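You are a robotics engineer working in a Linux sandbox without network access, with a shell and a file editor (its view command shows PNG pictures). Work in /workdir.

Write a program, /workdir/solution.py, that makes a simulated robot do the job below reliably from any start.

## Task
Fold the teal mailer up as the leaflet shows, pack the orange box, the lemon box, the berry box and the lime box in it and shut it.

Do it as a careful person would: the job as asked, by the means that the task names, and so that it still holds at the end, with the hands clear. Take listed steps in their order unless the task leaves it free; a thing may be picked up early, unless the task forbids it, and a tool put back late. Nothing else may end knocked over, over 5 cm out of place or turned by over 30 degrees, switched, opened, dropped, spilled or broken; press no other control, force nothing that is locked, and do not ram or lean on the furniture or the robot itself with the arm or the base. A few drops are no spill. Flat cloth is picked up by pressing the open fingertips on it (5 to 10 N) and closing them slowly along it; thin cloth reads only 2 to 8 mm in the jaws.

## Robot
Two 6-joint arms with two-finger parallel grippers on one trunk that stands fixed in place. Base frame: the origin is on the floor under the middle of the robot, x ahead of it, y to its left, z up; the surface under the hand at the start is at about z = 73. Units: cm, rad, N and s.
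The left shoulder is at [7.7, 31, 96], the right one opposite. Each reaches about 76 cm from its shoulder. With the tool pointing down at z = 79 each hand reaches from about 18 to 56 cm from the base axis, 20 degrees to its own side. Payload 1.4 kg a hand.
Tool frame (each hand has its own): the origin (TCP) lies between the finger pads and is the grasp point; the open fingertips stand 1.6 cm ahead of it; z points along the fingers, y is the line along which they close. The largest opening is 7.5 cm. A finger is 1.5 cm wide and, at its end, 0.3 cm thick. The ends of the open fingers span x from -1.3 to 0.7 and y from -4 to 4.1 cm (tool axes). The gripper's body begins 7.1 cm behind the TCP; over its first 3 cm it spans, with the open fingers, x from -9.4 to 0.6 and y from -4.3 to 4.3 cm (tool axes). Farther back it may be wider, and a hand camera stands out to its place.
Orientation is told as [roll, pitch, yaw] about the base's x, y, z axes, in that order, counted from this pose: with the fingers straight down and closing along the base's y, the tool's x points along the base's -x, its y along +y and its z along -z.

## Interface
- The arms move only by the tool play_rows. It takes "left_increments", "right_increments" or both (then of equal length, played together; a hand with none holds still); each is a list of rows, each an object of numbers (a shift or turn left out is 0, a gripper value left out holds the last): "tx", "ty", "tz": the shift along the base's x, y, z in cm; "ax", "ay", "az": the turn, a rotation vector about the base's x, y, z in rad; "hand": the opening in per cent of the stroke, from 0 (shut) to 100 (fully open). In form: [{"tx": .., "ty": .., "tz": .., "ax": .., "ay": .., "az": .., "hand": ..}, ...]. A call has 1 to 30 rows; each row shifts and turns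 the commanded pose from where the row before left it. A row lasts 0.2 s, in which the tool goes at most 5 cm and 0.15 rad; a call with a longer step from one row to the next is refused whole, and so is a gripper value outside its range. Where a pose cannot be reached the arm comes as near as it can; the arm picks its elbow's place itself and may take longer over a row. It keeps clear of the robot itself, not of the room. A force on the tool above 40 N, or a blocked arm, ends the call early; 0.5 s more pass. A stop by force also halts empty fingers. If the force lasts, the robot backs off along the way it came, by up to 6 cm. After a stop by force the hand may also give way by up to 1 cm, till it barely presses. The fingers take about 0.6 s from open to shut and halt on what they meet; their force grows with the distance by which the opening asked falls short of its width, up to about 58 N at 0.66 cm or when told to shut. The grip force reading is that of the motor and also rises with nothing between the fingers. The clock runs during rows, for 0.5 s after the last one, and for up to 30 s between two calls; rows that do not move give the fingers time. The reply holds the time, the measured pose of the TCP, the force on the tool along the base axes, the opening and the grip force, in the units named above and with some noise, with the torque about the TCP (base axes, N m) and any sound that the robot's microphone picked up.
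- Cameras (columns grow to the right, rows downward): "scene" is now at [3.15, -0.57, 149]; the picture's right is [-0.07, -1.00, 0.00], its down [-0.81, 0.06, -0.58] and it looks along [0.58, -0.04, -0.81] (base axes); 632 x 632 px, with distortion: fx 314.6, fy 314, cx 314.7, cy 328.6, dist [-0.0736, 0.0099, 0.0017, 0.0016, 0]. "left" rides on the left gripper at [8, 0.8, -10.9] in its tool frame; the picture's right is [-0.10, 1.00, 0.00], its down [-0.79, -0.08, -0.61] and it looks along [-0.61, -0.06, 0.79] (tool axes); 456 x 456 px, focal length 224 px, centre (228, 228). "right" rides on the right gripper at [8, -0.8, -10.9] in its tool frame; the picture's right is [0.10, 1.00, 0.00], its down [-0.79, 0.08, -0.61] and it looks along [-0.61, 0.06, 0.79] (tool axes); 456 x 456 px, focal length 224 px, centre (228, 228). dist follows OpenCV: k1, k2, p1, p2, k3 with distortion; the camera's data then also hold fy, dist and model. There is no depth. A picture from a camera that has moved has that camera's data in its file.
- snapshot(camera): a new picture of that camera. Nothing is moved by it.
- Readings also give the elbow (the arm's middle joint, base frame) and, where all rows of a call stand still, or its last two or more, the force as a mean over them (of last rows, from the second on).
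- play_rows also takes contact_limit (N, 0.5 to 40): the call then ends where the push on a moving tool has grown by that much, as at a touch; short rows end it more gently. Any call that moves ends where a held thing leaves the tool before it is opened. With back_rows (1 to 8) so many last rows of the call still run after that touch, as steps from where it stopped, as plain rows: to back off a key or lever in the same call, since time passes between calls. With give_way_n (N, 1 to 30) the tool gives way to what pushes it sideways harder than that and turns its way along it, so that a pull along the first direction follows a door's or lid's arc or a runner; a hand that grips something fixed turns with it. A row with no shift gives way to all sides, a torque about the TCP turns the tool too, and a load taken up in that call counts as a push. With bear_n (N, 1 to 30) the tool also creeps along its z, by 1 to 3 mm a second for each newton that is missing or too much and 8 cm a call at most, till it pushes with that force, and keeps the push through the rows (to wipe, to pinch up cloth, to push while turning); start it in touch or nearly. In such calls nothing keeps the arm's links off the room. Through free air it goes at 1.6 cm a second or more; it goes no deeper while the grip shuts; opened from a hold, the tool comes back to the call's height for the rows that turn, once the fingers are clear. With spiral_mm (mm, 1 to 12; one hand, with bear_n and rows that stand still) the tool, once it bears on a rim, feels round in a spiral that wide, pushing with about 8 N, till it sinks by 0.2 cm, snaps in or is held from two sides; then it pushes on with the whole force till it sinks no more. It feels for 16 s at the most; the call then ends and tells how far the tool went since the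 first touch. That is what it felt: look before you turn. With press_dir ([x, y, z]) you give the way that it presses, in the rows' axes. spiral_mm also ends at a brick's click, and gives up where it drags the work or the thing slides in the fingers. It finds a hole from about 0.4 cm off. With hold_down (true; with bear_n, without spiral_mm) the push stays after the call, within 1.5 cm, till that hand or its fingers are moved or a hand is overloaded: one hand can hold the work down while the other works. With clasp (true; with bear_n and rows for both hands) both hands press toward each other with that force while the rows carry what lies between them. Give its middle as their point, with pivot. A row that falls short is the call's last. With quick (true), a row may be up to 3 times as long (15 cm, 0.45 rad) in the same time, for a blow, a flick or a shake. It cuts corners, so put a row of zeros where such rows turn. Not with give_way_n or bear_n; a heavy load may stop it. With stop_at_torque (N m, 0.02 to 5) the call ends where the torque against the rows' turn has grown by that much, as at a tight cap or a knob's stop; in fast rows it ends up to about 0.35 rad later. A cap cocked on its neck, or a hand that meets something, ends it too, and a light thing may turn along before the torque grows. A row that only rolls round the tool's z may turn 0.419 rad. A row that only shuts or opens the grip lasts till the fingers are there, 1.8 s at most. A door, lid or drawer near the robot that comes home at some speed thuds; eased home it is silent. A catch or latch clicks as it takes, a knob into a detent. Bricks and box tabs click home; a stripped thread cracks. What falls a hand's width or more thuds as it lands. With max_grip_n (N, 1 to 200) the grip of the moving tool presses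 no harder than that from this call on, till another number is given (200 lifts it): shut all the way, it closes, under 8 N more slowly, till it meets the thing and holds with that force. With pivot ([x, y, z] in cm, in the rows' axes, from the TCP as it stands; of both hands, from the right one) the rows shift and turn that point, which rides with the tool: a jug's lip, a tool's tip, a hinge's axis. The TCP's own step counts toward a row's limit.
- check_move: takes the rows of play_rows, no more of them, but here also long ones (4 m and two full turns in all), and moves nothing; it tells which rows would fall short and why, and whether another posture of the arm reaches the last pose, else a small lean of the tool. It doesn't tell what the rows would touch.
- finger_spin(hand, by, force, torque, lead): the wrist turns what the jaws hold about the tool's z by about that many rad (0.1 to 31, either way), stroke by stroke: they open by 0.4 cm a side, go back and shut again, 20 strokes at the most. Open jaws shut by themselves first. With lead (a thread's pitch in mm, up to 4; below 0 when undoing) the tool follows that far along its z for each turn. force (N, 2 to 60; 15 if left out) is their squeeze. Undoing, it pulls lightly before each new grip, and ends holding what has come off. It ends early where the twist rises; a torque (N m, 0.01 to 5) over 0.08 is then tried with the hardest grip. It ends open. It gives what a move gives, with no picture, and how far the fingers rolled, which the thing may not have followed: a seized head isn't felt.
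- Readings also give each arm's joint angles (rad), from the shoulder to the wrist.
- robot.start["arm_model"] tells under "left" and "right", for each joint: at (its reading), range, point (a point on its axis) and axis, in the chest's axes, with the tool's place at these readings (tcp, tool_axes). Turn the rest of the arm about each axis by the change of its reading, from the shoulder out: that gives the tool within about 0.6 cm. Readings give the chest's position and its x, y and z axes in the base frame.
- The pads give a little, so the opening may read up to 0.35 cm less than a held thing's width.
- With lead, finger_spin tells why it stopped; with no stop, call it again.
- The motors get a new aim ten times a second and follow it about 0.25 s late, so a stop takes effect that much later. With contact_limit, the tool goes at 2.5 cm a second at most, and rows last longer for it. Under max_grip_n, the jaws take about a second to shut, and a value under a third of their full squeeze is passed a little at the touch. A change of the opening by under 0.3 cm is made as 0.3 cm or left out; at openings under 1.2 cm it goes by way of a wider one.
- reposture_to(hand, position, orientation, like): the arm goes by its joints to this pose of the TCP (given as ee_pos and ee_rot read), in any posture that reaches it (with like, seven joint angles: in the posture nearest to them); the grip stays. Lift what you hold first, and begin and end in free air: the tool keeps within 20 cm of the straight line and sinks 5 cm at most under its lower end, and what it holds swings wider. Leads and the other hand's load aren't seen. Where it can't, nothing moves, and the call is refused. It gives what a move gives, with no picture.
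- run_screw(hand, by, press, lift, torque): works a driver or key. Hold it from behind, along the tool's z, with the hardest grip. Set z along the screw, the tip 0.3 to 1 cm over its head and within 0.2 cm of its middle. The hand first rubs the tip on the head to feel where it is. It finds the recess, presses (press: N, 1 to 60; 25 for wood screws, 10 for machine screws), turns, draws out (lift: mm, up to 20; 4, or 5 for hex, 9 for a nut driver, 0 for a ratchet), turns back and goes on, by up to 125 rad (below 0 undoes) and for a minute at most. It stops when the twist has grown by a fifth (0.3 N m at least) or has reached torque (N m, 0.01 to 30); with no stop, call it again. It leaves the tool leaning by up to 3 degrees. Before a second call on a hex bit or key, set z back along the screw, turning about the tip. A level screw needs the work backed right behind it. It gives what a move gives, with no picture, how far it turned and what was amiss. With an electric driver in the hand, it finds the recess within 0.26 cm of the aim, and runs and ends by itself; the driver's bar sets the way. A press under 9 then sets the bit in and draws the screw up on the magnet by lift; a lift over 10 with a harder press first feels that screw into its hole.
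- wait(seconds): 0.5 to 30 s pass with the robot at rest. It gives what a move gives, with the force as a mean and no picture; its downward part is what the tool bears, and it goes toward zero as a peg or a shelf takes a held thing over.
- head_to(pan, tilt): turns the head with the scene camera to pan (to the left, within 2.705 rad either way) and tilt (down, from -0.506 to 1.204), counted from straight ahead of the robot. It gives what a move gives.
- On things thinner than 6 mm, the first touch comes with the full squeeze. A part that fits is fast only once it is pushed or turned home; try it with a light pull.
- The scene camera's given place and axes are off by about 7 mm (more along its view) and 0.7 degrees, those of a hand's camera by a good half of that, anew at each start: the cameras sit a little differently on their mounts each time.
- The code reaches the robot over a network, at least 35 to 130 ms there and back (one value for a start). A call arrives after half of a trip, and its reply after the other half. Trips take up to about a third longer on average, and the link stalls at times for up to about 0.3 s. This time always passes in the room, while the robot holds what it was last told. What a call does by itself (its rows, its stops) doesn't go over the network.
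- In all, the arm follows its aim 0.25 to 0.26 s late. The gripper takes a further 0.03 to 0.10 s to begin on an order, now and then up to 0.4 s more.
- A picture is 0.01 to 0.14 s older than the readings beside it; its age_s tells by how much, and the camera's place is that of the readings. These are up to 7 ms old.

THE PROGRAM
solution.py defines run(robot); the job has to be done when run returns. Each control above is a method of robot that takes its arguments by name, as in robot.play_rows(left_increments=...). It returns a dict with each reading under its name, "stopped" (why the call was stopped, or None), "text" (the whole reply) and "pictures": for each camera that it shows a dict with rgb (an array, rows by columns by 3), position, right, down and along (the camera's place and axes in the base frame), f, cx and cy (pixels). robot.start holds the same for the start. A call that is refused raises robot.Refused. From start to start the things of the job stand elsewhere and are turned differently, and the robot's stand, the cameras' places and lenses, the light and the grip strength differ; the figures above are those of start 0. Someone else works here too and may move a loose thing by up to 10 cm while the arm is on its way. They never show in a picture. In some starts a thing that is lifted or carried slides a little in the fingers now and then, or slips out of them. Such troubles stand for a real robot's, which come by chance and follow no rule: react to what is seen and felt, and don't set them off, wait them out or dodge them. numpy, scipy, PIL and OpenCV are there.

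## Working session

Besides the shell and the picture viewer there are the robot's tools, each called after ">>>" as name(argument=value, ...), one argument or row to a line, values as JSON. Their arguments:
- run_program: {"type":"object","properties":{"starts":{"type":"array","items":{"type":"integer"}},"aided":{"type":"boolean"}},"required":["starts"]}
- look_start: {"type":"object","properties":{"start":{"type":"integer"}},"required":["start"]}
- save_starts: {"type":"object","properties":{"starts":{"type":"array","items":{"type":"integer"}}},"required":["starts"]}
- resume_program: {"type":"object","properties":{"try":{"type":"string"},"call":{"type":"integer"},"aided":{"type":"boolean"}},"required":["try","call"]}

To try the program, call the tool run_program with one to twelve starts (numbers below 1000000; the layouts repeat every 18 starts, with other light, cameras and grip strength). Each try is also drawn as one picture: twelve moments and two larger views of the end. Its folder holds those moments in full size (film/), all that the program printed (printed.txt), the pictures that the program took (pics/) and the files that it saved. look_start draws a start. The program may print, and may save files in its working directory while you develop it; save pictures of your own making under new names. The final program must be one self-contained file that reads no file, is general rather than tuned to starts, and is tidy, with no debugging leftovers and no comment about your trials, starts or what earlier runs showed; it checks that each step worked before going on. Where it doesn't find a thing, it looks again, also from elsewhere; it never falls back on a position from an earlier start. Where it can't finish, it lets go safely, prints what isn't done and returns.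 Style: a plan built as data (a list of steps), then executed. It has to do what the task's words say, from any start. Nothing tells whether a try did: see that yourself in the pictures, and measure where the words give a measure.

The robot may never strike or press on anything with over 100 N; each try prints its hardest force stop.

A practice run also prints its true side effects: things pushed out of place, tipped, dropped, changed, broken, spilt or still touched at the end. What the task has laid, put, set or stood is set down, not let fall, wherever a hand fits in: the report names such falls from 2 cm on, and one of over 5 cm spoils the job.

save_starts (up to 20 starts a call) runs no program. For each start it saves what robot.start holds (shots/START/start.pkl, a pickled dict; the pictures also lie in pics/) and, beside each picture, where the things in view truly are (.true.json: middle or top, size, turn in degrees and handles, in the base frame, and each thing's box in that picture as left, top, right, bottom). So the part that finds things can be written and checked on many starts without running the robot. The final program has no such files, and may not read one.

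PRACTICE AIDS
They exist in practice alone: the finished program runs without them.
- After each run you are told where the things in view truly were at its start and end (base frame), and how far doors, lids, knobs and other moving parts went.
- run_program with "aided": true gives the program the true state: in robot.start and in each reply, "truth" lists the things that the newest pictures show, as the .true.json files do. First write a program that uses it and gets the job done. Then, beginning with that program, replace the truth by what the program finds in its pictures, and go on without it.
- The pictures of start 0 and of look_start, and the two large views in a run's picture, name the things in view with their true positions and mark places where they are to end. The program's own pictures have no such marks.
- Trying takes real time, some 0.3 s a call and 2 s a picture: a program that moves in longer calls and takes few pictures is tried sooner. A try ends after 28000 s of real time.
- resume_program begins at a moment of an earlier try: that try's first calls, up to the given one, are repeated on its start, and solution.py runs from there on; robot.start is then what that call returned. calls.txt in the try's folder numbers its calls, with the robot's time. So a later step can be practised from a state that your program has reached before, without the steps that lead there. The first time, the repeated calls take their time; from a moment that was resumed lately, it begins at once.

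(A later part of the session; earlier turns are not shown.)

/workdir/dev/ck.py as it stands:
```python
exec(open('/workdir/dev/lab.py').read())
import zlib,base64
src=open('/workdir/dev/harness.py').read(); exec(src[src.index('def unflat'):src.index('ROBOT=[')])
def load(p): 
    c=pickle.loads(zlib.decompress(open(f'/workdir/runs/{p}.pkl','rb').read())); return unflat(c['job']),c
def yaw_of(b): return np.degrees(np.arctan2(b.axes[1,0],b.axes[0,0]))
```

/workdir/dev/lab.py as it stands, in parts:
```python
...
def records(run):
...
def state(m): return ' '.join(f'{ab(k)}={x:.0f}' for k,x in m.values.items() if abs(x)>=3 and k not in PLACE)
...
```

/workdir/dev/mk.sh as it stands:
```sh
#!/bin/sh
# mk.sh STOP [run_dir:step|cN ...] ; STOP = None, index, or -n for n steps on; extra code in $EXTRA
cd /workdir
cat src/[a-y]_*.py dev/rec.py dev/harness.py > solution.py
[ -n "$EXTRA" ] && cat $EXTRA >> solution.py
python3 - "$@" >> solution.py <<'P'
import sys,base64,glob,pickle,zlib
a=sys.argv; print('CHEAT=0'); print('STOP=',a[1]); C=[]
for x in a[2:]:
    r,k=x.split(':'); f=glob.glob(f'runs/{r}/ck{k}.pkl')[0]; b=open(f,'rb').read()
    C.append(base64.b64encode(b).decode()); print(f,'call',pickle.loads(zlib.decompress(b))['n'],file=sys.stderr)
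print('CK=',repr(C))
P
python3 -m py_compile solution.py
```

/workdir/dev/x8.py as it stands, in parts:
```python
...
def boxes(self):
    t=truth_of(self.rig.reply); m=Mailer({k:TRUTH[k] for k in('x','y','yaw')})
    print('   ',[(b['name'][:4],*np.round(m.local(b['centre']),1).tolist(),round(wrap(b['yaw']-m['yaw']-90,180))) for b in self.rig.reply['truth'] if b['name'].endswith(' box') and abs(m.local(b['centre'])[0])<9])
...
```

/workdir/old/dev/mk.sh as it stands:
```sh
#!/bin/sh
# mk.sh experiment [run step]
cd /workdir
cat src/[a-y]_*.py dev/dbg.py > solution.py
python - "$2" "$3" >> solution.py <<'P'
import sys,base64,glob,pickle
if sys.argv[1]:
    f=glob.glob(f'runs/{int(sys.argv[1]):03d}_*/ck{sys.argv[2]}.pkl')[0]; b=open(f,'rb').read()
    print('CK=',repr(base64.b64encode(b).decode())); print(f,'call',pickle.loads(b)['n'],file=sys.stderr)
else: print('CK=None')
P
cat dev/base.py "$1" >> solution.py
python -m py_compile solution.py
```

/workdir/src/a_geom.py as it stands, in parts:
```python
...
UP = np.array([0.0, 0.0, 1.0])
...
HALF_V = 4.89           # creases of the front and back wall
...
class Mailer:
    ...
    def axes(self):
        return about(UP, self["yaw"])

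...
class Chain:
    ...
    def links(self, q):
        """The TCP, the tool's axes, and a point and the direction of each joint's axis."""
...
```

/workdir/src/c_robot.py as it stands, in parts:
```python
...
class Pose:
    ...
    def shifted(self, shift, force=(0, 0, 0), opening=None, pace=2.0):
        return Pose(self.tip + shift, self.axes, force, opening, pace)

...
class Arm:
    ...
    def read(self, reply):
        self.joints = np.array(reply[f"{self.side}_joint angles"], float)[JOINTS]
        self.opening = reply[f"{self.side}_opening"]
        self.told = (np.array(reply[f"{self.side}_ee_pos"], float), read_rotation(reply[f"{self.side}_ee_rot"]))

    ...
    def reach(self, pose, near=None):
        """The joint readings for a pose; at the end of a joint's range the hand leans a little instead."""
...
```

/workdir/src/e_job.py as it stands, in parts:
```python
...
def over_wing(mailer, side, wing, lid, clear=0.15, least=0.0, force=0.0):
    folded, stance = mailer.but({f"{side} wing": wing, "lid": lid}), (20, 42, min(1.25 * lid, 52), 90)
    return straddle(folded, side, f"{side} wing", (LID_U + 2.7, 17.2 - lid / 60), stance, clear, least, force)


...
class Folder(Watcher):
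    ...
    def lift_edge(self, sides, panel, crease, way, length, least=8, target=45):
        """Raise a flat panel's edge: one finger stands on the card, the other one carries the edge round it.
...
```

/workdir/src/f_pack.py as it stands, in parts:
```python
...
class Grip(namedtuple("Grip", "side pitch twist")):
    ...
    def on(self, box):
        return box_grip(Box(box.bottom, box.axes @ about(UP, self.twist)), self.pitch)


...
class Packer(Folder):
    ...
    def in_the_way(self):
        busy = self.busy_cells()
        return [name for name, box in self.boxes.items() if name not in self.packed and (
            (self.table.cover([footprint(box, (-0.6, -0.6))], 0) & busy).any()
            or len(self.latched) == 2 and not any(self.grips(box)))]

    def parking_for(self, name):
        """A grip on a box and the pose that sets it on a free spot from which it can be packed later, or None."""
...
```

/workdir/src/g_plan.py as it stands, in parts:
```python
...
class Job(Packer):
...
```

```bash
cd /workdir; cat dev/film.py dev/show.py dev/peek3.py; sed -n '822,900p' runs/142_start27/calls.txt | cut -c1-110 | awk 'NR%1==0' | head -80
```

```text
exec(open('/workdir/dev/lab.py').read())
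# film.py run camera n0 n1 step [cols size x0 y0 w]
a=sys.argv; R=[r for r in records(a[1]) if r['camera']==a[2] and int(a[3])<=r['n']<=int(a[4])][::int(a[5])]
cols,size,x0,y0,w=map(int,a[6:11]) if len(a)>6 else (5,260,212,210,208) if a[2]=='scene' else (5,260,0,0,456)
ims=[]
for r in R:
    im=cv2.resize(view_of(r).rgb[y0:y0+w,x0:x0+w],(size,size),interpolation=cv2.INTER_CUBIC); im=(255*(im/255)**.7).astype(np.uint8)
    cv2.putText(im,str(r['n']),(3,14),0,.5,(255,0,0),1); ims.append(im)
sheet(ims,cols)
exec(open('/workdir/dev/lab.py').read())
# show.py run n... : refit and overlay
ims=[]; N=list(map(int,sys.argv[2:]))
for s in sees(sys.argv[1]):
    if any(abs(s['n']-n)<=1 for n in N):
        V=[view_of(r) for r in s['recs']]; m=fit_mailer(V,Mailer(s['before']),s['expected'],s.get('fixed',{})); ims+=crops(V,m)
        print(s['n'],s['tag'],state(m),'ERR',errs(m,s),'| fresh',*[f"{ab(k)}={s['truth'][k]:.0f}" for k in s['fresh'] if k in('front','back','lid','tuck')])
sheet([(255*(i/255)**.75).astype(np.uint8) for i in ims],3)
# PEEK=(tag prefix, rows per chunk, cameras, keys); only while PON[0]
_play=Rig.play; PON=[True]
def play(rig,tracks,holding=False,**o):
    if not PON[0] or not TAG[0].startswith(PEEK[0]): return _play(rig,tracks,holding,**o)
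    count=max(map(len,tracks.values())); full={h:[row_at(r,(k+1)/count) for k in range(count)] for h,r in tracks.items()}
    for k in range(0,count,PEEK[1]):
        _play(rig,{h:r[k:k+PEEK[1]] for h,r in full.items()},holding,**o); peek(rig,*tracks)
def peek(rig,*sides):
    t={}; tag=TAG[0]; TAG[0]='peek'
    for c in PEEK[2]: rig.look(c); t.update(truth_of(rig.robot.last))
    TAG[0]=tag; m=gauged(TRUTH); f=lambda v,p=1:','.join(f'{x:.{p}f}' for x in v)
    say('  ',rig.robot.n,*[f"{h[0]} {f(m.local(a.pose.tip))} e{f((a.pose.tip-a.goal.tip)@m.axes)} o{a.opening:.1f} F{f(np.array(rig.reply[h+'_contact_force'])@m.axes,0)}" for h,a in rig.arms.items() if h in sides],brief({k:t[k] for k in PEEK[3] if k in t}))
Rig.play=play
822 1483.3 s snapshot
823 1483.4 s snapshot
824 1487.8 s play_rows
825 1490.3 s play_rows
826 1491.1 s play_rows
827 1491.9 s play_rows
828 1492.7 s play_rows
829 1492.8 s snapshot
830 1498.7 s play_rows
831 1499.5 s play_rows
832 1503.1 s wait
833 1505.5 s play_rows
834 1507.7 s play_rows
835 1507.8 s snapshot
836 1507.9 s snapshot
837 1508.0 s snapshot
838 1512.0 s play_rows
839 1513.4 s play_rows
840 1514.2 s play_rows
841 1515.0 s play_rows
842 1515.8 s play_rows
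843 1515.8 s snapshot
844 1519.3 s play_rows
845 1520.9 s play_rows
846 1521.7 s play_rows
847 1524.5 s play_rows
848 1525.7 s play_rows
849 1525.8 s snapshot
850 1525.9 s snapshot
851 1526.0 s snapshot
852 1530.0 s play_rows
853 1532.2 s play_rows
854 1533.0 s play_rows
855 1533.8 s play_rows
856 1534.6 s play_rows
857 1534.6 s snapshot
858 1539.4 s play_rows
859 1543.0 s wait
860 1545.4 s play_rows
861 1547.6 s play_rows
862 1547.7 s snapshot
863 1547.8 s snapshot
864 1548.0 s snapshot
865 1554.0 s play_rows
866 1556.2 s play_rows
867 1557.0 s play_rows
868 1557.8 s play_rows
869 1557.9 s snapshot
870 1559.1 s play_rows
871 1560.5 s play_rows
872 1562.7 s play_rows
873 1563.5 s play_rows
874 1564.3 s play_rows
875 1565.0 s play_rows
876 1567.5 s play_rows
877 1568.5 s play_rows
878 1569.7 s play_rows
879 1570.8 s play_rows
880 1571.8 s play_rows
881 1572.8 s play_rows
882 1573.6 s play_rows
883 1575.1 s play_rows
884 1575.9 s play_rows
885 1576.8 s play_rows
886 1582.4 s play_rows
887 1583.2 s play_rows
888 1584.8 s play_rows
889 1587.0 s play_rows
890 1588.8 s play_rows
891 1590.6 s play_rows
892 1596.2 s wait
893 1597.8 s play_rows
894 1599.4 s play_rows
895 1599.5 s snapshot
896 1599.6 s snapshot
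897 1599.7 s snapshot
898 1605.4 s play_rows
899 1607.6 s play_rows
900 1608.4 s play_rows
```

```bash
cd /workdir; (cat dev/peek3.py; echo "PEEK=(('lower_lid','tuck_in'),4,('scene',),('x','y','yaw','lid','tuck','left wing','right wing')); ONLY=1") > /tmp/x.py; EXTRA=/tmp/x.py sh dev/mk.sh -1 142_start27:c823 142_start27:c864
```

```text
runs/142_start27/ckc823.pkl call 823
runs/142_start27/ckc864.pkl call 864
```

>>> resume_program(
  try="142_start27",
  call=823,
  aided=true,
)

```text
start 27: the program ran to its end; ended at 1522 s after 48 calls; force stops 0; side effects: none; picture: runs/143_start27/film.png
truly, at the start (base frame, cm): teal mailer middle [28.0, -2.5, 73.1], turned -90.0 degrees; orange box middle [39.0, 30.8, 73.9], turned 124.0 degrees; teal mailer inside top [28.4, -2.5, 73.2], turned -90.0 degrees; lemon box middle [38.3, -18.2, 73.9], turned -162.0 degrees; berry box middle [50.4, 26.1, 73.9], turned -176.0 degrees; lime box middle [52.3, -29.6, 73.9], turned 120.0 degrees; teal mailer right back ear middle [35.2, -12.6, 73.1], turned to 0.0 degrees (shut 90.0, open 0.0); teal mailer right wall top middle [28.0, -16.0, 73.1], turned to -0.0 degrees (shut 90.0, open 0.0); teal mailer right inner wall middle [28.0, -18.7, 73.1], turned to -0.0 degrees (shut 90.0, open 0.0); teal mailer right outer wall middle [28.0, -13.3, 73.1], turned to -0.0 degrees (shut 90.0, open 0.0); teal mailer right lid wing middle [42.9, -11.8, 73.1], turned to 0.0 degrees (shut 90.0, open 0.0); teal mailer back wall middle [35.4, -2.5, 73.1], turned to -0.0 degrees (shut 90.0, open 0.0); teal mailer right front ear middle [20.8, -12.6, 73.1], turned to -0.0 degrees (shut 90.0, open 0.0); teal mailer lid middle [42.7, -2.5, 73.1], turned to -0.0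 degrees (shut 90.0, open 0.0); mill crank middle [39.0, 50.3, 76.1], turned -90.0 degrees; teal mailer tuck flap middle [49.7, -2.5, 73.1], turned to -0.0 degrees (shut 90.0, open 0.0)
truly, at the end (base frame, cm): teal mailer middle [39.2, -2.4, 73.1], turned -79.0 degrees; orange box middle [38.2, 2.7, 74.1], turned -170.0 degrees; teal mailer inside top [39.6, -2.3, 73.2], turned -79.0 degrees; lemon box middle [38.8, -0.5, 74.1], turned -169.0 degrees; berry box middle [39.5, -3.9, 74.1], turned -169.0 degrees; lime box middle [40.6, -7.2, 74.1], turned -168.0 degrees; cracked liner middle [39.5, -49.0, 81.7], turned 90.0 degrees; flask cup middle [37.5, -65.0, 89.6], turned -90.0 degrees; mill crank middle [39.0, 50.3, 76.1], turned -90.0 degrees; domed thumb nut middle [45.0, 47.0, 75.0], turned 90.0 degrees; ring burr middle [33.5, 58.5, 74.3], turned -120.0 degrees; parts board middle [45.0, 50.0, 74.1], turned -90.0 degrees; mill spindle middle [51.0, 53.5, 80.0], turned 90.0 degrees; setting wheel middle [45.0, 53.3, 74.4], turned 90.0 degrees; flask casing middle [37.5, -65.0, 80.5], turned -90.0 degrees; cone burr middle [51.0, 47.0, 75.1], turned 90.0 degrees
truly, parts that move: teal mailer right back ear turns from 90 (shut) to 0 (open) degrees: 0 at the start, -8.5 to 140.3 on the way, 89.4 at the end; teal mailer right wall top turns from 90 (shut) to 0 (open) degrees: -0 at the start, -1.1 to 99.2 on the way, 92.8 at the end; teal mailer right inner wall turns from 90 (shut) to 0 (open) degrees: -0 at the start, -0.1 to 108.3 on the way, 86.3 at the end; teal mailer right outer wall turns from 90 (shut) to 0 (open) degrees: -0 at the start, -0.2 to 90.6 on the way, 89.5 at the end; teal mailer right lid wing turns from 90 (shut) to 0 (open) degrees: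 0 at the start, -19.2 to 141.6 on the way, 83.4 at the end; teal mailer back wall turns from 90 (shut) to 0 (open) degrees: -0 at the start, -0.2 to 144.7 on the way, 90.8 at the end; teal mailer right front ear turns from 90 (shut) to 0 (open) degrees: -0 at the start, -11.9 to 146.2 on the way, 89.4 at the end; teal mailer lid turns from 90 (shut) to 0 (open) degrees: -0 at the start, -47.3 to 27.6 on the way, 5.6 at the end
FAILED 23 could not lower the lid
c 871 cpu 7 {}
```

>>> resume_program(
  try="142_start27",
  call=864,
  aided=true,
)

```text
start 27: the program ran to its end; ended at 1617 s after 98 calls; force stops 0; side effects: none; picture: runs/144_start27/film.png
truly, at the start (base frame, cm): teal mailer middle [28.0, -2.5, 73.1], turned -90.0 degrees; orange box middle [39.0, 30.8, 73.9], turned 124.0 degrees; teal mailer inside top [28.4, -2.5, 73.2], turned -90.0 degrees; lemon box middle [38.3, -18.2, 73.9], turned -162.0 degrees; berry box middle [50.4, 26.1, 73.9], turned -176.0 degrees; lime box middle [52.3, -29.6, 73.9], turned 120.0 degrees; teal mailer right back ear middle [35.2, -12.6, 73.1], turned to 0.0 degrees (shut 90.0, open 0.0); teal mailer right wall top middle [28.0, -16.0, 73.1], turned to -0.0 degrees (shut 90.0, open 0.0); teal mailer right inner wall middle [28.0, -18.7, 73.1], turned to -0.0 degrees (shut 90.0, open 0.0); teal mailer right outer wall middle [28.0, -13.3, 73.1], turned to -0.0 degrees (shut 90.0, open 0.0); teal mailer right lid wing middle [42.9, -11.8, 73.1], turned to 0.0 degrees (shut 90.0, open 0.0); teal mailer back wall middle [35.4, -2.5, 73.1], turned to -0.0 degrees (shut 90.0, open 0.0); teal mailer right front ear middle [20.8, -12.6, 73.1], turned to -0.0 degrees (shut 90.0,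 open 0.0); teal mailer lid middle [42.7, -2.5, 73.1], turned to -0.0 degrees (shut 90.0, open 0.0); mill crank middle [39.0, 50.3, 76.1], turned -90.0 degrees; teal mailer tuck flap middle [49.7, -2.5, 73.1], turned to -0.0 degrees (shut 90.0, open 0.0)
truly, at the end (base frame, cm): teal mailer middle [36.6, -8.4, 73.1], turned -77.0 degrees; orange box middle [34.7, -3.4, 74.1], turned -166.0 degrees; teal mailer inside top [36.9, -8.4, 73.2], turned -77.0 degrees; lemon box middle [36.6, -6.4, 74.1], turned -166.0 degrees; berry box middle [37.3, -9.8, 74.1], turned -166.0 degrees; lime box middle [38.0, -13.2, 74.1], turned -167.0 degrees; cracked liner middle [39.5, -49.0, 81.7], turned 90.0 degrees; flask cup middle [37.5, -65.0, 89.6], turned -90.0 degrees; mill crank middle [39.0, 50.3, 76.1], turned -90.0 degrees; domed thumb nut middle [45.0, 47.0, 75.0], turned 90.0 degrees; ring burr middle [33.5, 58.5, 74.3], turned -120.0 degrees; parts board middle [45.0, 50.0, 74.1], turned -90.0 degrees; mill spindle middle [51.0, 53.5, 80.0], turned 90.0 degrees; setting wheel middle [45.0, 53.3, 74.4], turned 90.0 degrees; flask casing middle [37.5, -65.0, 80.5], turned -90.0 degrees; teal mailer right lid wing middle [39.8, -15.6, 82.1], turned to 83.0 degrees (shut 90.0, open 0.0)
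truly, parts that move: teal mailer right back ear turns from 90 (shut) to 0 (open) degrees: 0 at the start, 0 to 0 on the way, 0 at the end; teal mailer right wall top turns from 90 (shut) to 0 (open) degrees: -0 at the start, -0 to 92.9 on the way, 92.8 at the end; teal mailer right inner wall turns from 90 (shut) to 0 (open) degrees: -0 at the start, -0 to 86.4 on the way, 86.4 at the end; teal mailer right outer wall turns from 90 (shut) to 0 (open) degrees: -0 at the start, -0 to 89.5 on the way, 89.5 at the end; teal mailer right lid wing turns from 90 (shut) to 0 (open) degrees: 0 at the start, 0 to 99.5 on the way, 83 at the end; teal mailer back wall turns from 90 (shut) to 0 (open) degrees: -0 at the start, -0 to 91.5 on the way, 89.1 at the end; teal mailer right front ear turns from 90 (shut) to 0 (open) degrees: -0 at the start, -0 to -0 on the way, -0 at the end; teal mailer lid turns from 90 (shut) to 0 (open) degrees: -0 at the start, -10.5 to 52.4 on the way, 21.1 at the end
FAILED 24 could not lead the tuck flap in
c 962 cpu 6 {}
```

```bash
cd /workdir; for d in $(ls -d runs/* | tail -2); do echo $d; cut -c1-200 $d/log.txt; done
```

```text
runs/143_start27
== 23 c824
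[c824 t1483] lower_lid
   826 l -15.1,4.2,15.2 e0.1,0.3,-0.2 o4.4 F-1,-4,-1 r 15.7,4.0,15.1 e0.1,0.1,-0.2 o4.5 F0,-4,-0 x=42.7 y=-0.7 yaw=-91 tuck=70 lw=80 rw=76
   828 l -12.8,8.1,12.1 e0.6,2.5,-1.0 o4.4 F-0,-9,-2 r 13.7,6.1,12.9 e0.4,0.3,-0.2 o4.5 F0,-1,0 x=42.7 y=-0.7 yaw=-91 lid=-10 tuck=70 lw=80 rw=76
   830 l -9.8,9.3,11.8 e1.1,3.6,-0.8 o4.4 F-1,-7,-2 r 11.0,5.9,12.3 e0.2,0.1,-0.2 o4.5 F0,-7,-0 x=42.7 y=-0.7 yaw=-91 lid=-10 tuck=70 lw=80 rw=76
   832 l -7.0,9.9,10.9 e1.4,4.2,-1.2 o4.4 F0,-3,-1 r 8.5,6.0,11.8 e0.2,0.2,-0.2 o4.5 F1,-7,-1 x=42.7 y=-0.7 yaw=-91 lid=-10 tuck=70 lw=80 rw=76
   834 l -7.3,9.6,11.0 e1.1,3.9,-1.1 o4.4 F2,3,-2 r 8.3,5.8,11.6 e0.0,0.0,-0.4 o4.5 F-1,5,-0 x=42.7 y=-0.7 yaw=-91 lid=-10 tuck=70 lw=80 rw=76
   836 l -7.4,9.2,11.3 e1.0,3.6,-0.7 o4.4 F0,3,-1 r 8.3,5.7,12.0 e0.0,-0.1,-0.0 o4.5 F-2,6,-0 x=42.7 y=-0.7 yaw=-91 lid=-10 tuck=70 lw=80 rw=76
   838 l -7.4,9.3,11.9 e0.9,3.7,-0.1 o4.4 F1,4,-1 x=42.7 y=-0.7 yaw=-91 lid=-10 tuck=70 lw=80 rw=76
   841 l -6.3,6.0,12.6 e0.1,-0.5,0.6 o3.0 F2,5,0 r 7.6,4.7,12.3 e-0.2,0.1,0.2 o3.0 F0,6,-0 x=41.6 y=-0.7 yaw=-83 lid=-9 tuck=70 lw=80 rw=86
   843 l -6.0,5.6,12.8 e0.4,-0.1,1.0 o3.0 F2,3,0 r 7.7,3.3,12.1 e-0.2,0.0,0.3 o3.0 F-0,4,0 x=41.2 y=-0.7 yaw=-81 lid=7 tuck=70 lw=80 rw=83
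   845 l -6.3,4.4,12.1 e0.3,-0.3,0.8 o3.0 F2,3,0 r 7.6,2.1,11.7 e-0.1,-0.1,0.4 o3.0 F0,2,0 x=41.2 y=-0.7 yaw=-81 lid=18 tuck=70 lw=80 rw=84
   847 l -6.6,3.8,11.4 e0.1,0.1,0.8 o3.0 F0,2,0 r 7.6,1.2,11.0 e0.0,-0.1,0.4 o3.0 F1,3,-2 x=41.2 y=-0.7 yaw=-81 lid=22 tuck=70 lw=80 rw=88
   849 l -6.6,3.8,10.6 e0.1,0.1,0.8 o3.0 F1,2,0 r 7.4,0.9,10.7 e-0.0,0.2,0.9 o3.0 F1,3,0 x=40.6 y=-0.8 yaw=-79 lid=27 tuck=70 lw=80 rw=90
   851 l -6.6,4.2,9.2 e0.0,0.6,1.1 o3.0 F-1,2,3 r 7.4,1.3,10.7 e-0.1,1.1,2.6 o3.0 F4,-2,7 x=40.2 y=-0.7 yaw=-77 lid=27 tuck=70 lw=80 rw=95
   853 l -6.6,4.5,8.4 e-0.1,0.9,1.3 o3.0 F-2,1,3 r 7.4,1.4,10.6 e0.0,1.9,3.5 o3.0 F3,-3,8 x=40.4 y=-0.7 yaw=-74 lid=28 tuck=70 lw=80 rw=98
   856 l -6.7,5.4,9.4 e-0.2,-0.2,0.2 o4.0 F-0,0,-2 r 8.0,1.0,10.4 e-0.2,0.3,1.3 o4.1 F-0,1,-1 x=39.4 y=-0.9 yaw=-72 lid=26 tuck=70 lw=80 rw=89
   858 l -12.3,5.8,10.6 e-0.2,-0.7,-0.2 o4.0 F2,1,-2 r 10.4,1.6,11.1 e0.2,-0.3,0.3 o4.0 F-1,2,-1 x=39.2 y=-2.4 yaw=-79 tuck=70 lw=80 rw=83
   860 l -13.9,6.2,11.1 e-0.2,-0.7,-0.0 o4.0 F1,2,-1 r 11.9,1.2,11.4 e-0.0,-0.4,0.3 o4.0 F-2,2,0 x=39.2 y=-2.4 yaw=-79 tuck=70 lw=80 rw=83
   862 l -16.6,6.7,12.6 e0.4,0.1,0.1 o7.5 F0,-2,-2 r 15.5,0.3,12.9 e0.1,0.3,0.4 o7.5 F-1,-1,-1 x=39.2 y=-2.4 yaw=-79 tuck=70 lw=80 rw=83
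   864 l -20.1,4.3,16.2 e0.2,0.1,-0.1 o7.5 F0,-1,-2 r 18.3,-3.4,16.4 e0.3,0.3,0.1 o7.5 F-2,-1,-1 x=39.2 y=-2.4 yaw=-79 tuck=70 lw=80 rw=83
     -> front=90 back=90 lid=6 tuck=69 lfe=90 lbe=90 lo=90 lr=90 li=90 lw=80 rfe=90 rbe=90 ro=90 rr=90 ri=90 rw=86 x=38.5 y=-2.2 yaw=-79 ERR 
FAILED 23 could not lower the lid
   869 l -33.2,3.9,20.4 e0.2,0.2,0.1 o7.5 F1,1,-1 r 28.4,-9.4,20.5 e0.1,0.1,0.2 o7.5 F1,2,-1 x=39.2 y=-2.4 yaw=-79 lw=80 rw=83
   871 l -44.6,-2.5,26.0 e0.1,0.1,-0.0 o7.5 F-1,1,-2 r 35.6,-19.1,26.1 e-0.0,0.1,0.1 o7.5 F-0,-1,-1 x=39.2 y=-2.4 yaw=-79
runs/144_start27
== 24 c865
[c865 t1548] tuck_in
   867 l -15.5,2.1,13.4 e0.2,0.4,-0.3 o3.5 F-1,-4,-0 x=42.2 y=-1.0 yaw=-87 lid=28 tuck=70 lw=80 rw=83
   869 l -12.3,5.1,10.4 e0.2,0.2,-0.2 o0.0 F0,-5,1 x=42.2 y=-1.0 yaw=-87 lid=28 tuck=70 lw=80 rw=83
   871 l -10.0,7.6,6.7 e0.0,0.1,-0.3 o0.0 F-0,-2,2 x=42.2 y=-1.0 yaw=-87 lid=28 tuck=70 lw=80 rw=83
   873 l -3.8,6.9,2.0 e0.2,-0.1,-0.4 o0.0 F-0,-2,2 x=42.2 y=-1.0 yaw=-87 lid=28 tuck=70 lw=80
   875 l 2.2,6.9,1.8 e0.2,0.2,-0.2 o0.0 F-1,-3,1 x=42.2 y=-1.0 yaw=-87 lid=28 lw=80 rw=83
   877 l 2.0,6.7,1.8 e0.0,-0.0,-0.2 o0.0 F1,2,-0 x=42.2 y=-1.0 yaw=-87 lid=28 lw=80 rw=83
   879 l 1.8,6.5,1.5 e-0.1,-0.2,-0.5 o0.0 F1,2,-2 x=42.2 y=-1.0 yaw=-87 lid=28 rw=83
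   881 l 1.8,6.7,1.9 e-0.1,-0.0,-0.1 o0.0 F-1,-0,-2 x=42.2 y=-1.0 yaw=-87 lid=28 lw=80 rw=83
   884 l 1.9,5.6,2.0 e-0.0,-0.1,0.0 o0.0 F0,4,-1 x=42.2 y=-1.0 yaw=-87 lid=28 rw=83
   886 r 6.3,-0.5,19.9 e0.2,0.4,-0.2 o4.5 F-0,0,1 x=42.2 y=-1.0 yaw=-87 lid=28 rw=83
   888 r 1.3,-0.9,16.2 e0.2,0.0,-0.3 o4.2 F1,-1,1 x=42.2 y=-1.0 yaw=-87 lid=28 tuck=70 rw=83
   890 r 1.3,-0.9,13.6 e0.2,0.0,-0.5 o4.2 F0,0,1 x=42.2 y=-1.0 yaw=-87 lid=28 tuck=70 rw=83
   892 r 1.0,-0.9,13.8 e-0.1,-0.0,-0.3 o4.2 F-0,3,-2 x=42.2 y=-1.0 yaw=-87 lid=28 tuck=70 rw=83
   894 r 1.1,-0.9,14.1 e0.1,0.0,-0.0 o4.2 F-1,-1,-3 x=42.2 y=-1.0 yaw=-87 lid=28 tuck=70 rw=83
   896 r 1.2,-1.6,12.6 e0.1,0.3,0.3 o4.2 F-0,3,1 x=42.2 y=-1.0 yaw=-87 lid=29 tuck=78 rw=83
   898 r 0.8,-1.4,11.8 e-0.3,1.6,1.3 o4.2 F0,2,2 x=42.2 y=-1.0 yaw=-87 lid=29 tuck=92 rw=83
   900 r 0.6,-1.2,11.5 e-0.4,1.9,1.4 o4.2 F0,3,3 x=42.2 y=-1.0 yaw=-87 lid=29 tuck=98 rw=83
   902 r 0.7,-1.2,11.4 e-0.4,2.0,1.6 o4.2 F0,2,3 x=42.2 y=-1.0 yaw=-87 lid=29 tuck=99 rw=83
   904 r 0.7,-0.9,10.6 e-0.3,0.7,1.1 o4.2 F-0,2,4 x=40.9 y=-1.2 yaw=-90 lid=30 tuck=112 lw=80 rw=83
   906 r 0.8,-0.6,10.1 e-0.2,0.5,0.9 o3.8 F-1,3,4 x=40.7 y=-1.2 yaw=-91 lid=30 tuck=123 lw=80 rw=83
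   908 r 0.9,-0.1,9.5 e-0.1,0.4,0.6 o3.4 F-1,3,3 x=40.4 y=-1.2 yaw=-92 lid=30 tuck=135 lw=80 rw=83
   910 r 1.0,0.6,8.9 e0.1,0.3,0.2 o2.9 F-0,1,5 x=40.1 y=-1.2 yaw=-93 lid=30 tuck=145 lw=80 rw=83
   912 r 1.2,0.9,8.3 e0.2,0.4,0.2 o3.1 F-1,2,5 x=39.8 y=-1.2 yaw=-92 lid=30 tuck=141 lw=80 rw=83
   914 r 1.1,1.0,7.9 e0.1,0.7,0.5 o3.1 F-0,2,4 x=39.8 y=-1.2 yaw=-92 lid=30 tuck=140 lw=80 rw=83
   916 r 1.1,1.1,7.9 e0.1,1.1,0.9 o3.1 F0,2,7 x=39.7 y=-1.2 yaw=-92 lid=30 tuck=140 lw=80 rw=83
   918 r 0.9,1.1,7.8 e-0.1,1.4,1.3 o3.1 F2,3,7 x=39.7 y=-1.2 yaw=-92 lid=30 tuck=140 lw=80 rw=83
   920 l -0.9,9.6,6.1 e0.0,-0.1,0.1 o0.0 F1,3,-3 x=39.7 y=-1.2 yaw=-92 lid=30 tuck=139 lw=80 rw=83
   922 l -1.9,6.6,8.2 e0.1,-0.1,0.1 o0.0 F1,3,-2 x=39.7 y=-1.2 yaw=-92 lid=30 tuck=139 lw=80 rw=83
   924 l -3.0,3.6,10.2 e-0.0,-0.3,0.1 o0.0 F1,3,-1 x=39.7 y=-1.2 yaw=-92 lid=30 tuck=139 lw=80 rw=83
   926 l -3.8,1.7,12.2 e0.0,-0.2,0.0 o0.0 F1,4,-1 x=38.9 y=-1.0 yaw=-89 lid=30 tuck=139 lw=80 rw=83
   928 l -3.9,1.2,11.3 e0.2,0.0,0.3 o0.0 F-1,2,2 x=38.9 y=-1.0 yaw=-89 lid=30 tuck=138 lw=80 rw=83
   930 l -3.5,2.1,9.8 e0.6,0.8,1.1 o0.0 F-1,0,2 x=38.8 y=-1.0 yaw=-89 lid=30 tuck=138 lw=80 rw=83
   932 l -3.5,2.4,8.9 e0.6,1.4,1.2 o0.0 F-1,1,3 x=38.8 y=-1.0 yaw=-89 lid=30 tuck=138 lw=80 rw=83
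   934 r 1.3,1.5,7.4 e-0.0,0.5,0.5 o3.5 F-0,1,-2 x=37.6 y=-1.0 yaw=-85 lid=29 tuck=132 lw=80 rw=83
   936 r 1.6,1.3,8.7 e0.2,-0.4,-0.5 o3.5 F-0,0,-1 x=35.9 y=-3.2 yaw=-84 lid=20 tuck=132 lw=80 rw=83
   938 r 1.1,0.0,13.8 e0.4,-0.4,-0.4 o3.5 F-1,0,-2 x=35.6 y=-7.4 yaw=-87 lid=10 tuck=131 lw=80 rw=83
   940 r 8.6,1.0,14.4 e0.2,0.2,-0.3 o7.5 F-1,-3,-0 x=36.6 y=-8.4 yaw=-77 lid=21 tuck=82 lw=80 rw=83
   942 r 12.8,-0.3,16.1 e0.3,0.2,-0.2 o7.5 F-1,-1,-1 x=36.6 y=-8.4 yaw=-77 lid=21 tuck=82 lw=80 rw=83
   944 l -11.7,4.3,4.8 e-1.1,-1.0,-1.3 o0.0 F-0,1,1 x=36.6 y=-8.4 yaw=-77 lid=21 tuck=82 lw=80 rw=83
   946 l -12.7,3.7,3.1 e-2.1,-1.6,-2.5 o0.0 F-0,-0,1 x=36.6 y=-8.4 yaw=-77 lid=21 tuck=82 lw=80 rw=83
   949 l -10.6,5.3,11.2 e-0.1,0.1,0.3 o0.0 F0,-0,-1 x=36.6 y=-8.4 yaw=-77 lid=21 tuck=82 lw=80 rw=83
   951 l -10.5,5.3,13.1 e-0.0,0.0,0.4 o0.0 F0,1,-2 x=36.6 y=-8.4 yaw=-77 lid=21 tuck=82 lw=80 rw=83
   953 l -22.1,8.9,15.5 e0.2,0.1,0.0 o7.5 F0,-1,-2 x=36.6 y=-8.4 yaw=-77 lid=21 tuck=82 lw=80 rw=83
   955 l -25.2,8.9,16.4 e0.2,0.1,0.0 o7.5 F0,-0,-2 x=36.6 y=-8.4 yaw=-77 lid=21 tuck=82 lw=80 rw=83
     -> front=90 back=90 lid=20 tuck=78 lfe=90 lbe=90 lo=90 lr=90 li=90 lw=78 rfe=90 rbe=90 ro=90 rr=90 ri=90 rw=82 x=36.0 y=-8.2 yaw=-76 ERR tuck-4
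FAILED 24 could not lead the tuck flap in
   960 l -38.4,9.0,20.2 e0.1,0.2,-0.1 o7.5 F-0,-3,-2 r 23.1,-6.4,20.3 e0.3,0.2,0.0 o7.5 F-0,1,-0 x=36.6 y=-8.4 yaw=-77 lid=21 tuck=82 rw=83
   962 l -49.8,3.1,26.1 e0.2,0.3,0.1 o7.5 F-0,-1,-2 r 30.0,-16.3,26.1 e0.3,0.2,0.1 o7.5 F-0,0,-2 x=36.6 y=-8.4 yaw=-77 rw=83
```

```bash
cd /workdir; cat > /tmp/t.py <<'E'
exec(open('/workdir/dev/ck.py').read())
np.set_printoptions(precision=2,suppress=True,linewidth=150)
for p in ('142_start27/ckc823','142_start34/ckc828','142_start33/ckc756'):
    job,c=load(p); m=job.mailer; print(p,state(m),m['x'],m['y'],m['yaw'],job.table.edges)
    for side,a in job.rig.arms.items():
        pose=over_wing(m,side,76,m['lid'],0.6,4.4); q=a.reach(pose); print(side,q, 'tip',pose.tip,'wrist',pose.tip+pose.axes@[0,0,-21.6],'cam',pose.tip+pose.axes@[10,0,-12.5], a.true.links(q)[2][2:].round(0).tolist())
print(a.chain.limits)
for r in records('143_start27')[1:8]:
    t=r['tool']['left']; print(r['n'],t[0],t[0]+t[1]@[0,0,-21.6],t[1][:,2])
E
python3 /tmp/t.py; python3 dev/film.py 143_start27 scene 826 845 2 5 380 120 150 330
```

```text
142_start27/ckc823 front=90 back=90 lid=-9 tuck=69 lfe=90 lbe=90 lo=90 lr=90 li=90 lw=85 rfe=90 rbe=90 ro=90 rr=90 ri=90 rw=82 42.09 -0.4825000000000002 -89.99000000000001 (np.float64(18.5), np.float64(59.0), np.float64(36.0))
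left [ 0.29  1.1   0.69  1.51  0.78 -1.66] tip [47.79  7.85 85.04] wrist [55.77 21.43 99.82] cam [53.6  22.69 86.54] [[31.0, 23.0, 107.0], [56.0, 16.0, 108.0], [58.0, 15.0, 100.0], [53.0, 14.0, 98.0]]
right [ 0.25  1.06  0.77  1.51  0.81 -1.6 ] tip [47.8  -8.81 85.04] wrist [ 55.78 -22.39  99.82] cam [ 53.61 -23.65  86.54] [[30.0, -24.0, 109.0], [54.0, -17.0, 108.0], [57.0, -17.0, 100.0], [52.0, -15.0, 98.0]]
142_start34/ckc828 front=90 back=90 lid=-5 tuck=67 lfe=90 lbe=90 lo=90 lr=90 li=90 lw=93 rfe=90 rbe=90 ro=90 rr=90 ri=90 rw=86 42.7125 -4.1099999999999985 -87.57000000000002 (np.float64(19.5), np.float64(64.0), np.float64(30.5))
left [ 0.36  1.05  0.79  1.4   0.86 -1.55] tip [47.58  4.43 85.05] wrist [ 53.66  18.28 100.47] cam [52.6  19.5  87.05] [[29.0, 22.0, 109.0], [52.0, 13.0, 108.0], [56.0, 12.0, 101.0], [51.0, 11.0, 99.0]]
right [ 0.21  1.02  0.85  1.51  0.83 -1.74] tip [ 48.28 -12.21  85.05] wrist [ 55.52 -25.49 100.47] cam [ 54.56 -26.8   87.05] [[30.0, -25.0, 110.0], [54.0, -20.0, 108.0], [56.0, -20.0, 100.0], [52.0, -18.0, 99.0]]
142_start33/ckc756 front=90 back=90 lid=-7 tuck=69 lfe=90 lbe=90 lo=90 lr=90 li=90 lw=83 rfe=90 rbe=90 ro=90 rr=90 ri=90 rw=88 42.46500000000001 1.375 -88.60000000000001 (np.float64(24.5), np.float64(70.5), np.float64(41.0))
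left [ 0.23  1.03  0.83  1.51  0.77 -1.69] tip [47.69  9.83 85.05] wrist [ 54.57  23.59 100.22] cam [53.04 24.81 86.84] [[29.0, 24.0, 110.0], [54.0, 18.0, 108.0], [56.0, 18.0, 100.0], [51.0, 16.0, 99.0]]
right [ 0.31  1.09  0.71  1.51  0.8  -1.67] tip [48.09 -6.82 85.05] wrist [ 55.64 -20.22 100.22] cam [ 54.18 -21.52  86.84] [[30.0, -22.0, 108.0], [55.0, -15.0, 108.0], [57.0, -14.0, 100.0], [52.0, -13.0, 99.0]]
[[-2.58  3.02]
 [-1.54  2.06]
 [ 0.03  3.05]
 [-1.54  1.54]
 [ 0.03  3.11]
 [-2.06  2.06]]
826 [46.36 14.62 88.15] [ 50.39  27.76 104.81] [-0.19 -0.61 -0.77]
828 [50.25 12.26 85.07] [ 55.85  26.24 100.55] [-0.26 -0.65 -0.72]
830 [51.38  9.24 84.78] [ 56.71  23.39 100.21] [-0.25 -0.66 -0.71]
832 [52.02  6.44 83.87] [57.29 20.78 99.14] [-0.24 -0.66 -0.71]
834 [51.67  6.75 83.96] [57.14 21.04 99.21] [-0.25 -0.66 -0.71]
836 [51.36  6.84 84.33] [56.91 21.1  99.57] [-0.26 -0.66 -0.71]
838 [51.45  6.91 84.9 ] [ 56.85  21.22 100.15] [-0.25 -0.66 -0.71]
```

View /tmp/g.png

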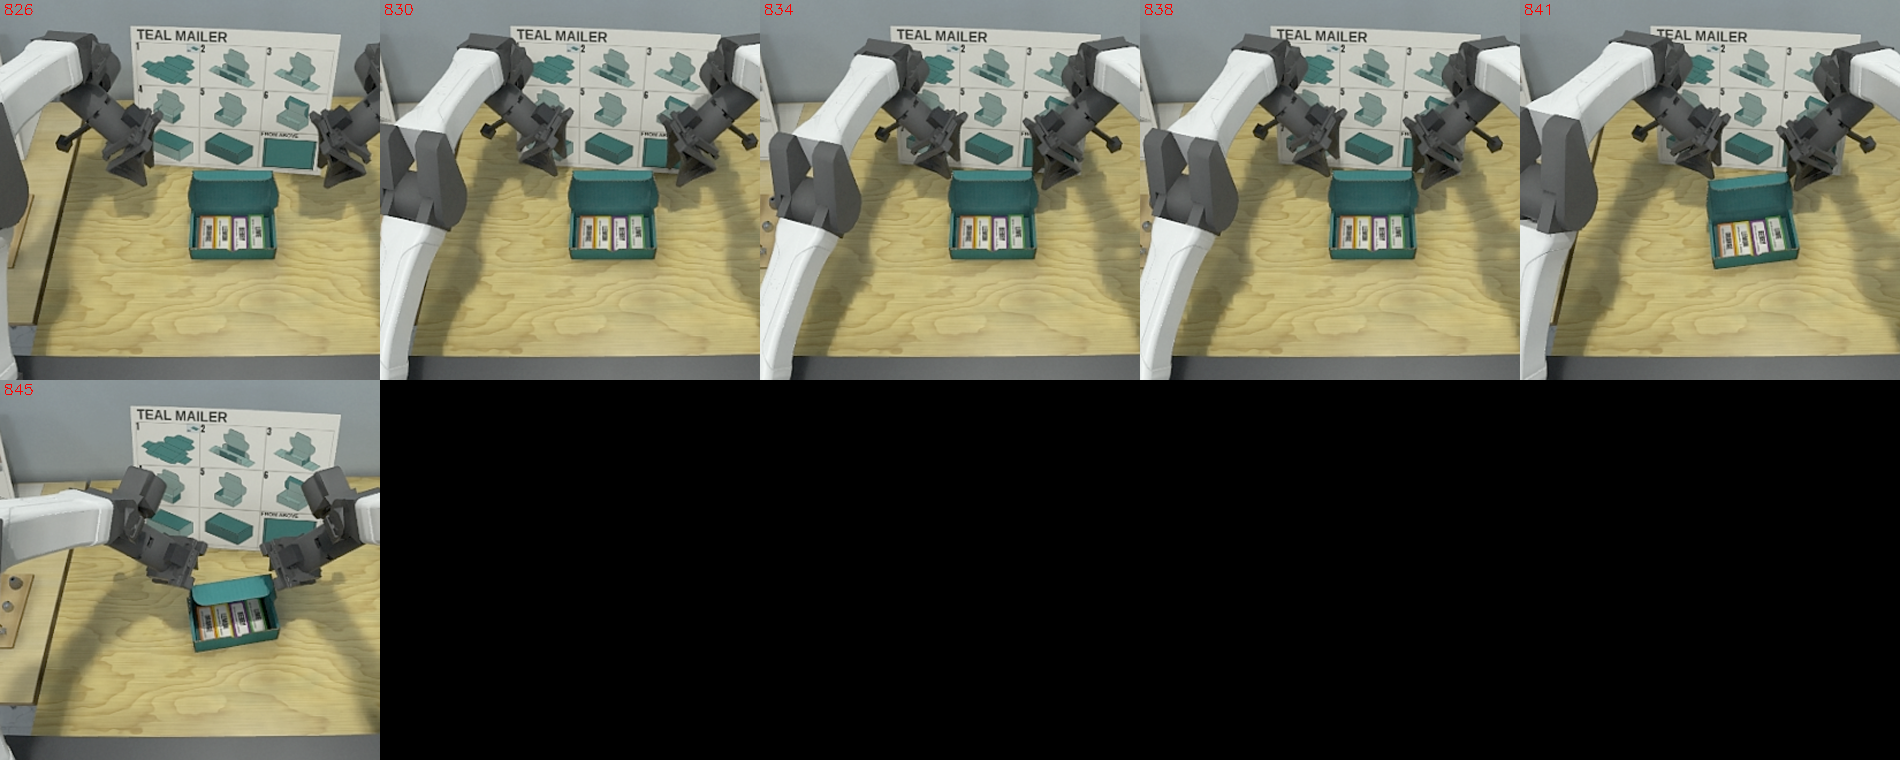

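```bash
cd /workdir; cat > /tmp/t.py <<'E'
exec(open('/workdir/dev/ck.py').read())
np.set_printoptions(precision=2,suppress=True,linewidth=170)
def show(a,pose):
    q=a.reach(pose); print('  q',q,'tip',pose.tip,'wrist',pose.tip+pose.axes@[0,0,-21.6],'cam',pose.tip+pose.axes@[10,0,-12.5],'room %.1f'%pose.room, a.true.links(q)[2][2:].round(0).tolist())
job,c=load('142_start29/ckc16'); print(job.table.edges,job.in_the_way(),{k:p['x'] for k,p in job.table.places.items()})
for n in job.in_the_way():
    f=job.parking_for(n); print(n,job.boxes[n].bottom,yaw_of(job.boxes[n]),f and f[0])
    if f:
        for h in (6,2.5,0): show(job.rig.arms[f[0].side],f[0].on(job.boxes[n]).shifted(h*UP))
job,c=load('142_start31/ckc85'); print(job.table.edges,job.mailer['x'],job.mailer['y'],job.mailer['yaw'])
class Stop(Exception): pass
def ap(self,paths,**o):
    for s,p in paths.items():
        for x in p: show(self.rig.arms[s],x)
    raise Stop
Job.approach=ap; Job.rest=lambda *a:None
try: job.lift_edge(["right"], "front", (3, -HALF_V), -90, 5.0)
except Stop: pass
E
python3 /tmp/t.py; sed -n '16,24p' runs/142_start29/calls.txt;  sed -n '85,94p' runs/142_start31/calls.txt; cat dev/off.py | head -40
```

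```text
(np.float64(19.5), np.float64(56.5), np.float64(26.0)) ['orange', 'berry'] {'first': np.float64(31.0), 'flat': np.float64(31.0), 'upright': 41.5}
orange [26.61 12.87 73.  ] 167.00000000000003 Grip(side='left', pitch=0, twist=210)
  q [ 0.86  0.11  2.42  0.57  1.58 -1.95] tip [26.99 12.99 79.8 ] wrist [ 26.99  12.99 101.4 ] cam [36.55 15.91 92.3 ] room 4.0 [[11.0, 26.0, 122.0], [23.0, 12.0, 105.0], [25.0, 9.0, 98.0], [23.0, 12.0, 94.0]]
  q [ 0.86  0.23  2.47  0.41  1.58 -1.95] tip [26.99 12.99 76.3 ] wrist [26.99 12.99 97.9 ] cam [36.55 15.91 88.8 ] room 4.0 [[12.0, 24.0, 122.0], [23.0, 12.0, 102.0], [25.0, 9.0, 95.0], [23.0, 12.0, 91.0]]
  q [ 0.86  0.33  2.49  0.29  1.58 -1.95] tip [26.99 12.99 73.8 ] wrist [26.99 12.99 95.4 ] cam [36.55 15.91 86.3 ] room 4.0 [[14.0, 22.0, 121.0], [23.0, 12.0, 99.0], [25.0, 9.0, 92.0], [23.0, 12.0, 88.0]]
berry [44.16  6.55 73.  ] 131.30000000000004 Grip(side='left', pitch=37, twist=0)
  q [ 0.51  0.43  2.08 -0.03  1.38 -0.24] tip [44.18  6.52 80.13] wrist [35.6  16.29 97.38] cam [33.95 18.17 84.1 ] room 12.6 [[19.0, 24.0, 120.0], [35.0, 14.0, 103.0], [42.0, 11.0, 100.0], [41.0, 11.0, 95.0]]
  q [ 0.51  0.53  2.11 -0.15  1.38 -0.24] tip [44.18  6.52 76.63] wrist [35.6  16.29 93.88] cam [33.95 18.17 80.6 ] room 12.6 [[21.0, 22.0, 118.0], [35.0, 14.0, 100.0], [42.0, 11.0, 96.0], [41.0, 11.0, 91.0]]
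  q [ 0.51  0.61  2.12 -0.24  1.38 -0.24] tip [44.18  6.52 74.13] wrist [35.6  16.29 91.38] cam [33.95 18.17 78.1 ] room 12.6 [[22.0, 22.0, 117.0], [36.0, 14.0, 97.0], [42.0, 11.0, 94.0], [41.0, 11.0, 89.0]]
(np.float64(20.5), np.float64(57.5), np.float64(40.5)) 31.086911819349965 2.015416210736052 -86.86403313174107
  q [ 1.07  0.45  1.95  0.59  1.48 -0.6 ] tip [24.45 -0.92 79.08] wrist [ 24.16  -3.94 100.46] cam [ 24.85 -12.55  90.06] room 1.2 [[13.0, -18.0, 120.0], [23.0, 0.0, 105.0], [26.0, 4.0, 98.0], [24.0, 1.0, 94.0]]
  q [ 1.08  0.58  2.01  0.41  1.48 -0.59] tip [24.45 -0.92 73.78] wrist [24.16 -3.94 95.16] cam [ 24.85 -12.55  84.76] room 1.2 [[15.0, -15.0, 118.0], [23.0, 0.0, 100.0], [26.0, 4.0, 93.0], [24.0, 1.0, 89.0]]
16 30.6 s snapshot
17 45.0 s play_rows
18 45.0 s snapshot
19 45.9 s play_rows
20 49.1 s play_rows
21 49.9 s reposture_to
22 50.6 s reposture_to
23 54.4 s play_rows
24 54.5 s snapshot
85 163.5 s snapshot
86 180.0 s play_rows
87 180.9 s play_rows
88 184.1 s play_rows
89 184.9 s reposture_to
90 185.8 s reposture_to
91 187.9 s play_rows
92 188.0 s snapshot
93 188.3 s snapshot
94 188.4 s snapshot
import pickle,sys
exec(''.join(open(f'/workdir/{f}').read() for f in ('src/a_geom.py','src/b_vision.py','src/c_robot.py','src/d_cal.py','src/e_job.py','dev/dbg.py')))
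START=pickle.load(open('/workdir/shots/0/start.pkl','rb'))
ARMS={h:Arm(START,h) for h in SIDES}
from scipy.spatial import cKDTree
def _box(x0,x1,y0,y1,s0,s1,h=0.6):
    g=lambda a,b:np.linspace(a,b,max(2,int((b-a)/h)+1))
    P=np.stack(np.meshgrid(g(x0,x1),g(y0,y1),g(s0,s1),indexing='ij'),-1)
    k=np.zeros(P.shape[:3],bool); k[[0,-1]]=k[:,[0,-1]]=k[:,:,[0,-1]]=True
    return P[k]
def _finger():
    P=[]
    for s in np.arange(0,8.71,0.3):
        w=np.interp(s,[0,5.1,6.2,6.9],[1.1,4.6,6.6,9.9]); t=np.interp(s,[0,2,3.5,5,7,8.7],[.25,.55,1.0,1.7,2.7,2.9])
        for x in np.linspace(0.55-w,0.55,int(w/.35)+2): P+=[(x,0,s),(x,t,s)]
        for y in np.arange(.3,t,.35): P+=[(.55,y,s),(.55-w,y,s)]
    return np.array(P)
FING=_finger()
_a=np.linspace(0,2*np.pi,20,endpoint=False)
PARTS={'body':_box(-9.4,.6,-4.5,4.5,8.7,11.5),'motor':np.array([(-4.4+3*np.cos(a),3*np.sin(a),s) for a in _a for s in np.arange(11.5,19,1)]),
 'cam':np.vstack([_box(6.5,9.8,-2,2,11,14.2),_box(-1,7,-.4,.4,12.3,13)])}
_sph=unit(np.random.default_rng(0).normal(size=(80,3)))
def cloud(h,pose,op,near=None):
    f=lambda P:pose.tip+(P*[1,1,-1])@pose.axes.T
    C={k:f(v) for k,v in PARTS.items()}
    F=np.vstack([FING+[0,op/2,0],FING*[1,-1,1]-[0,op/2,0]])
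    C['tip']=f(F[F[:,2]<1.6]); C['fing']=f(F[F[:,2]>=1.6])
    q=ARMS[h].solve(pose,near,margin=0.0)
    if q is not None:
        p=ARMS[h].chain.links(q)[2]
        C['wrist']=np.vstack([c+3.8*_sph for c in (p[3],p[4],p[5],(p[3]+p[4])/2,(p[4]+p[5])/2)])
        C['arm']=np.vstack([p[k]+t*(p[k+1]-p[k])+3.5*_sph[:40] for k in (1,2) for t in np.linspace(0,1,8)])
    return C,q
def pdist(P,name,fr):
    rot,sh=fr[name]; L=(P-sh)@rot; O=PANELS[name][3][:,:2]; A,B=O,np.roll(O,-1,0); d=B-A
    t=np.clip(((L[:,None,:2]-A)*d).sum(-1)/(d*d).sum(-1),0,1); e=np.linalg.norm(L[:,None,:2]-A-t[...,None]*d,axis=-1).min(1)
    c=((A[:,1]>L[:,1:2])!=(B[:,1]>L[:,1:2]))&(L[:,:1]<A[:,0]+(L[:,1:2]-A[:,1])*d[:,0]/(d[:,1]+1e-12))
    return np.hypot(np.where(c.sum(1)%2==1,0,e),L[:,2])
def check(m,hands,tag='',lim=0.6,quiet=False):
    "hands: side -> (pose, opening)"
```

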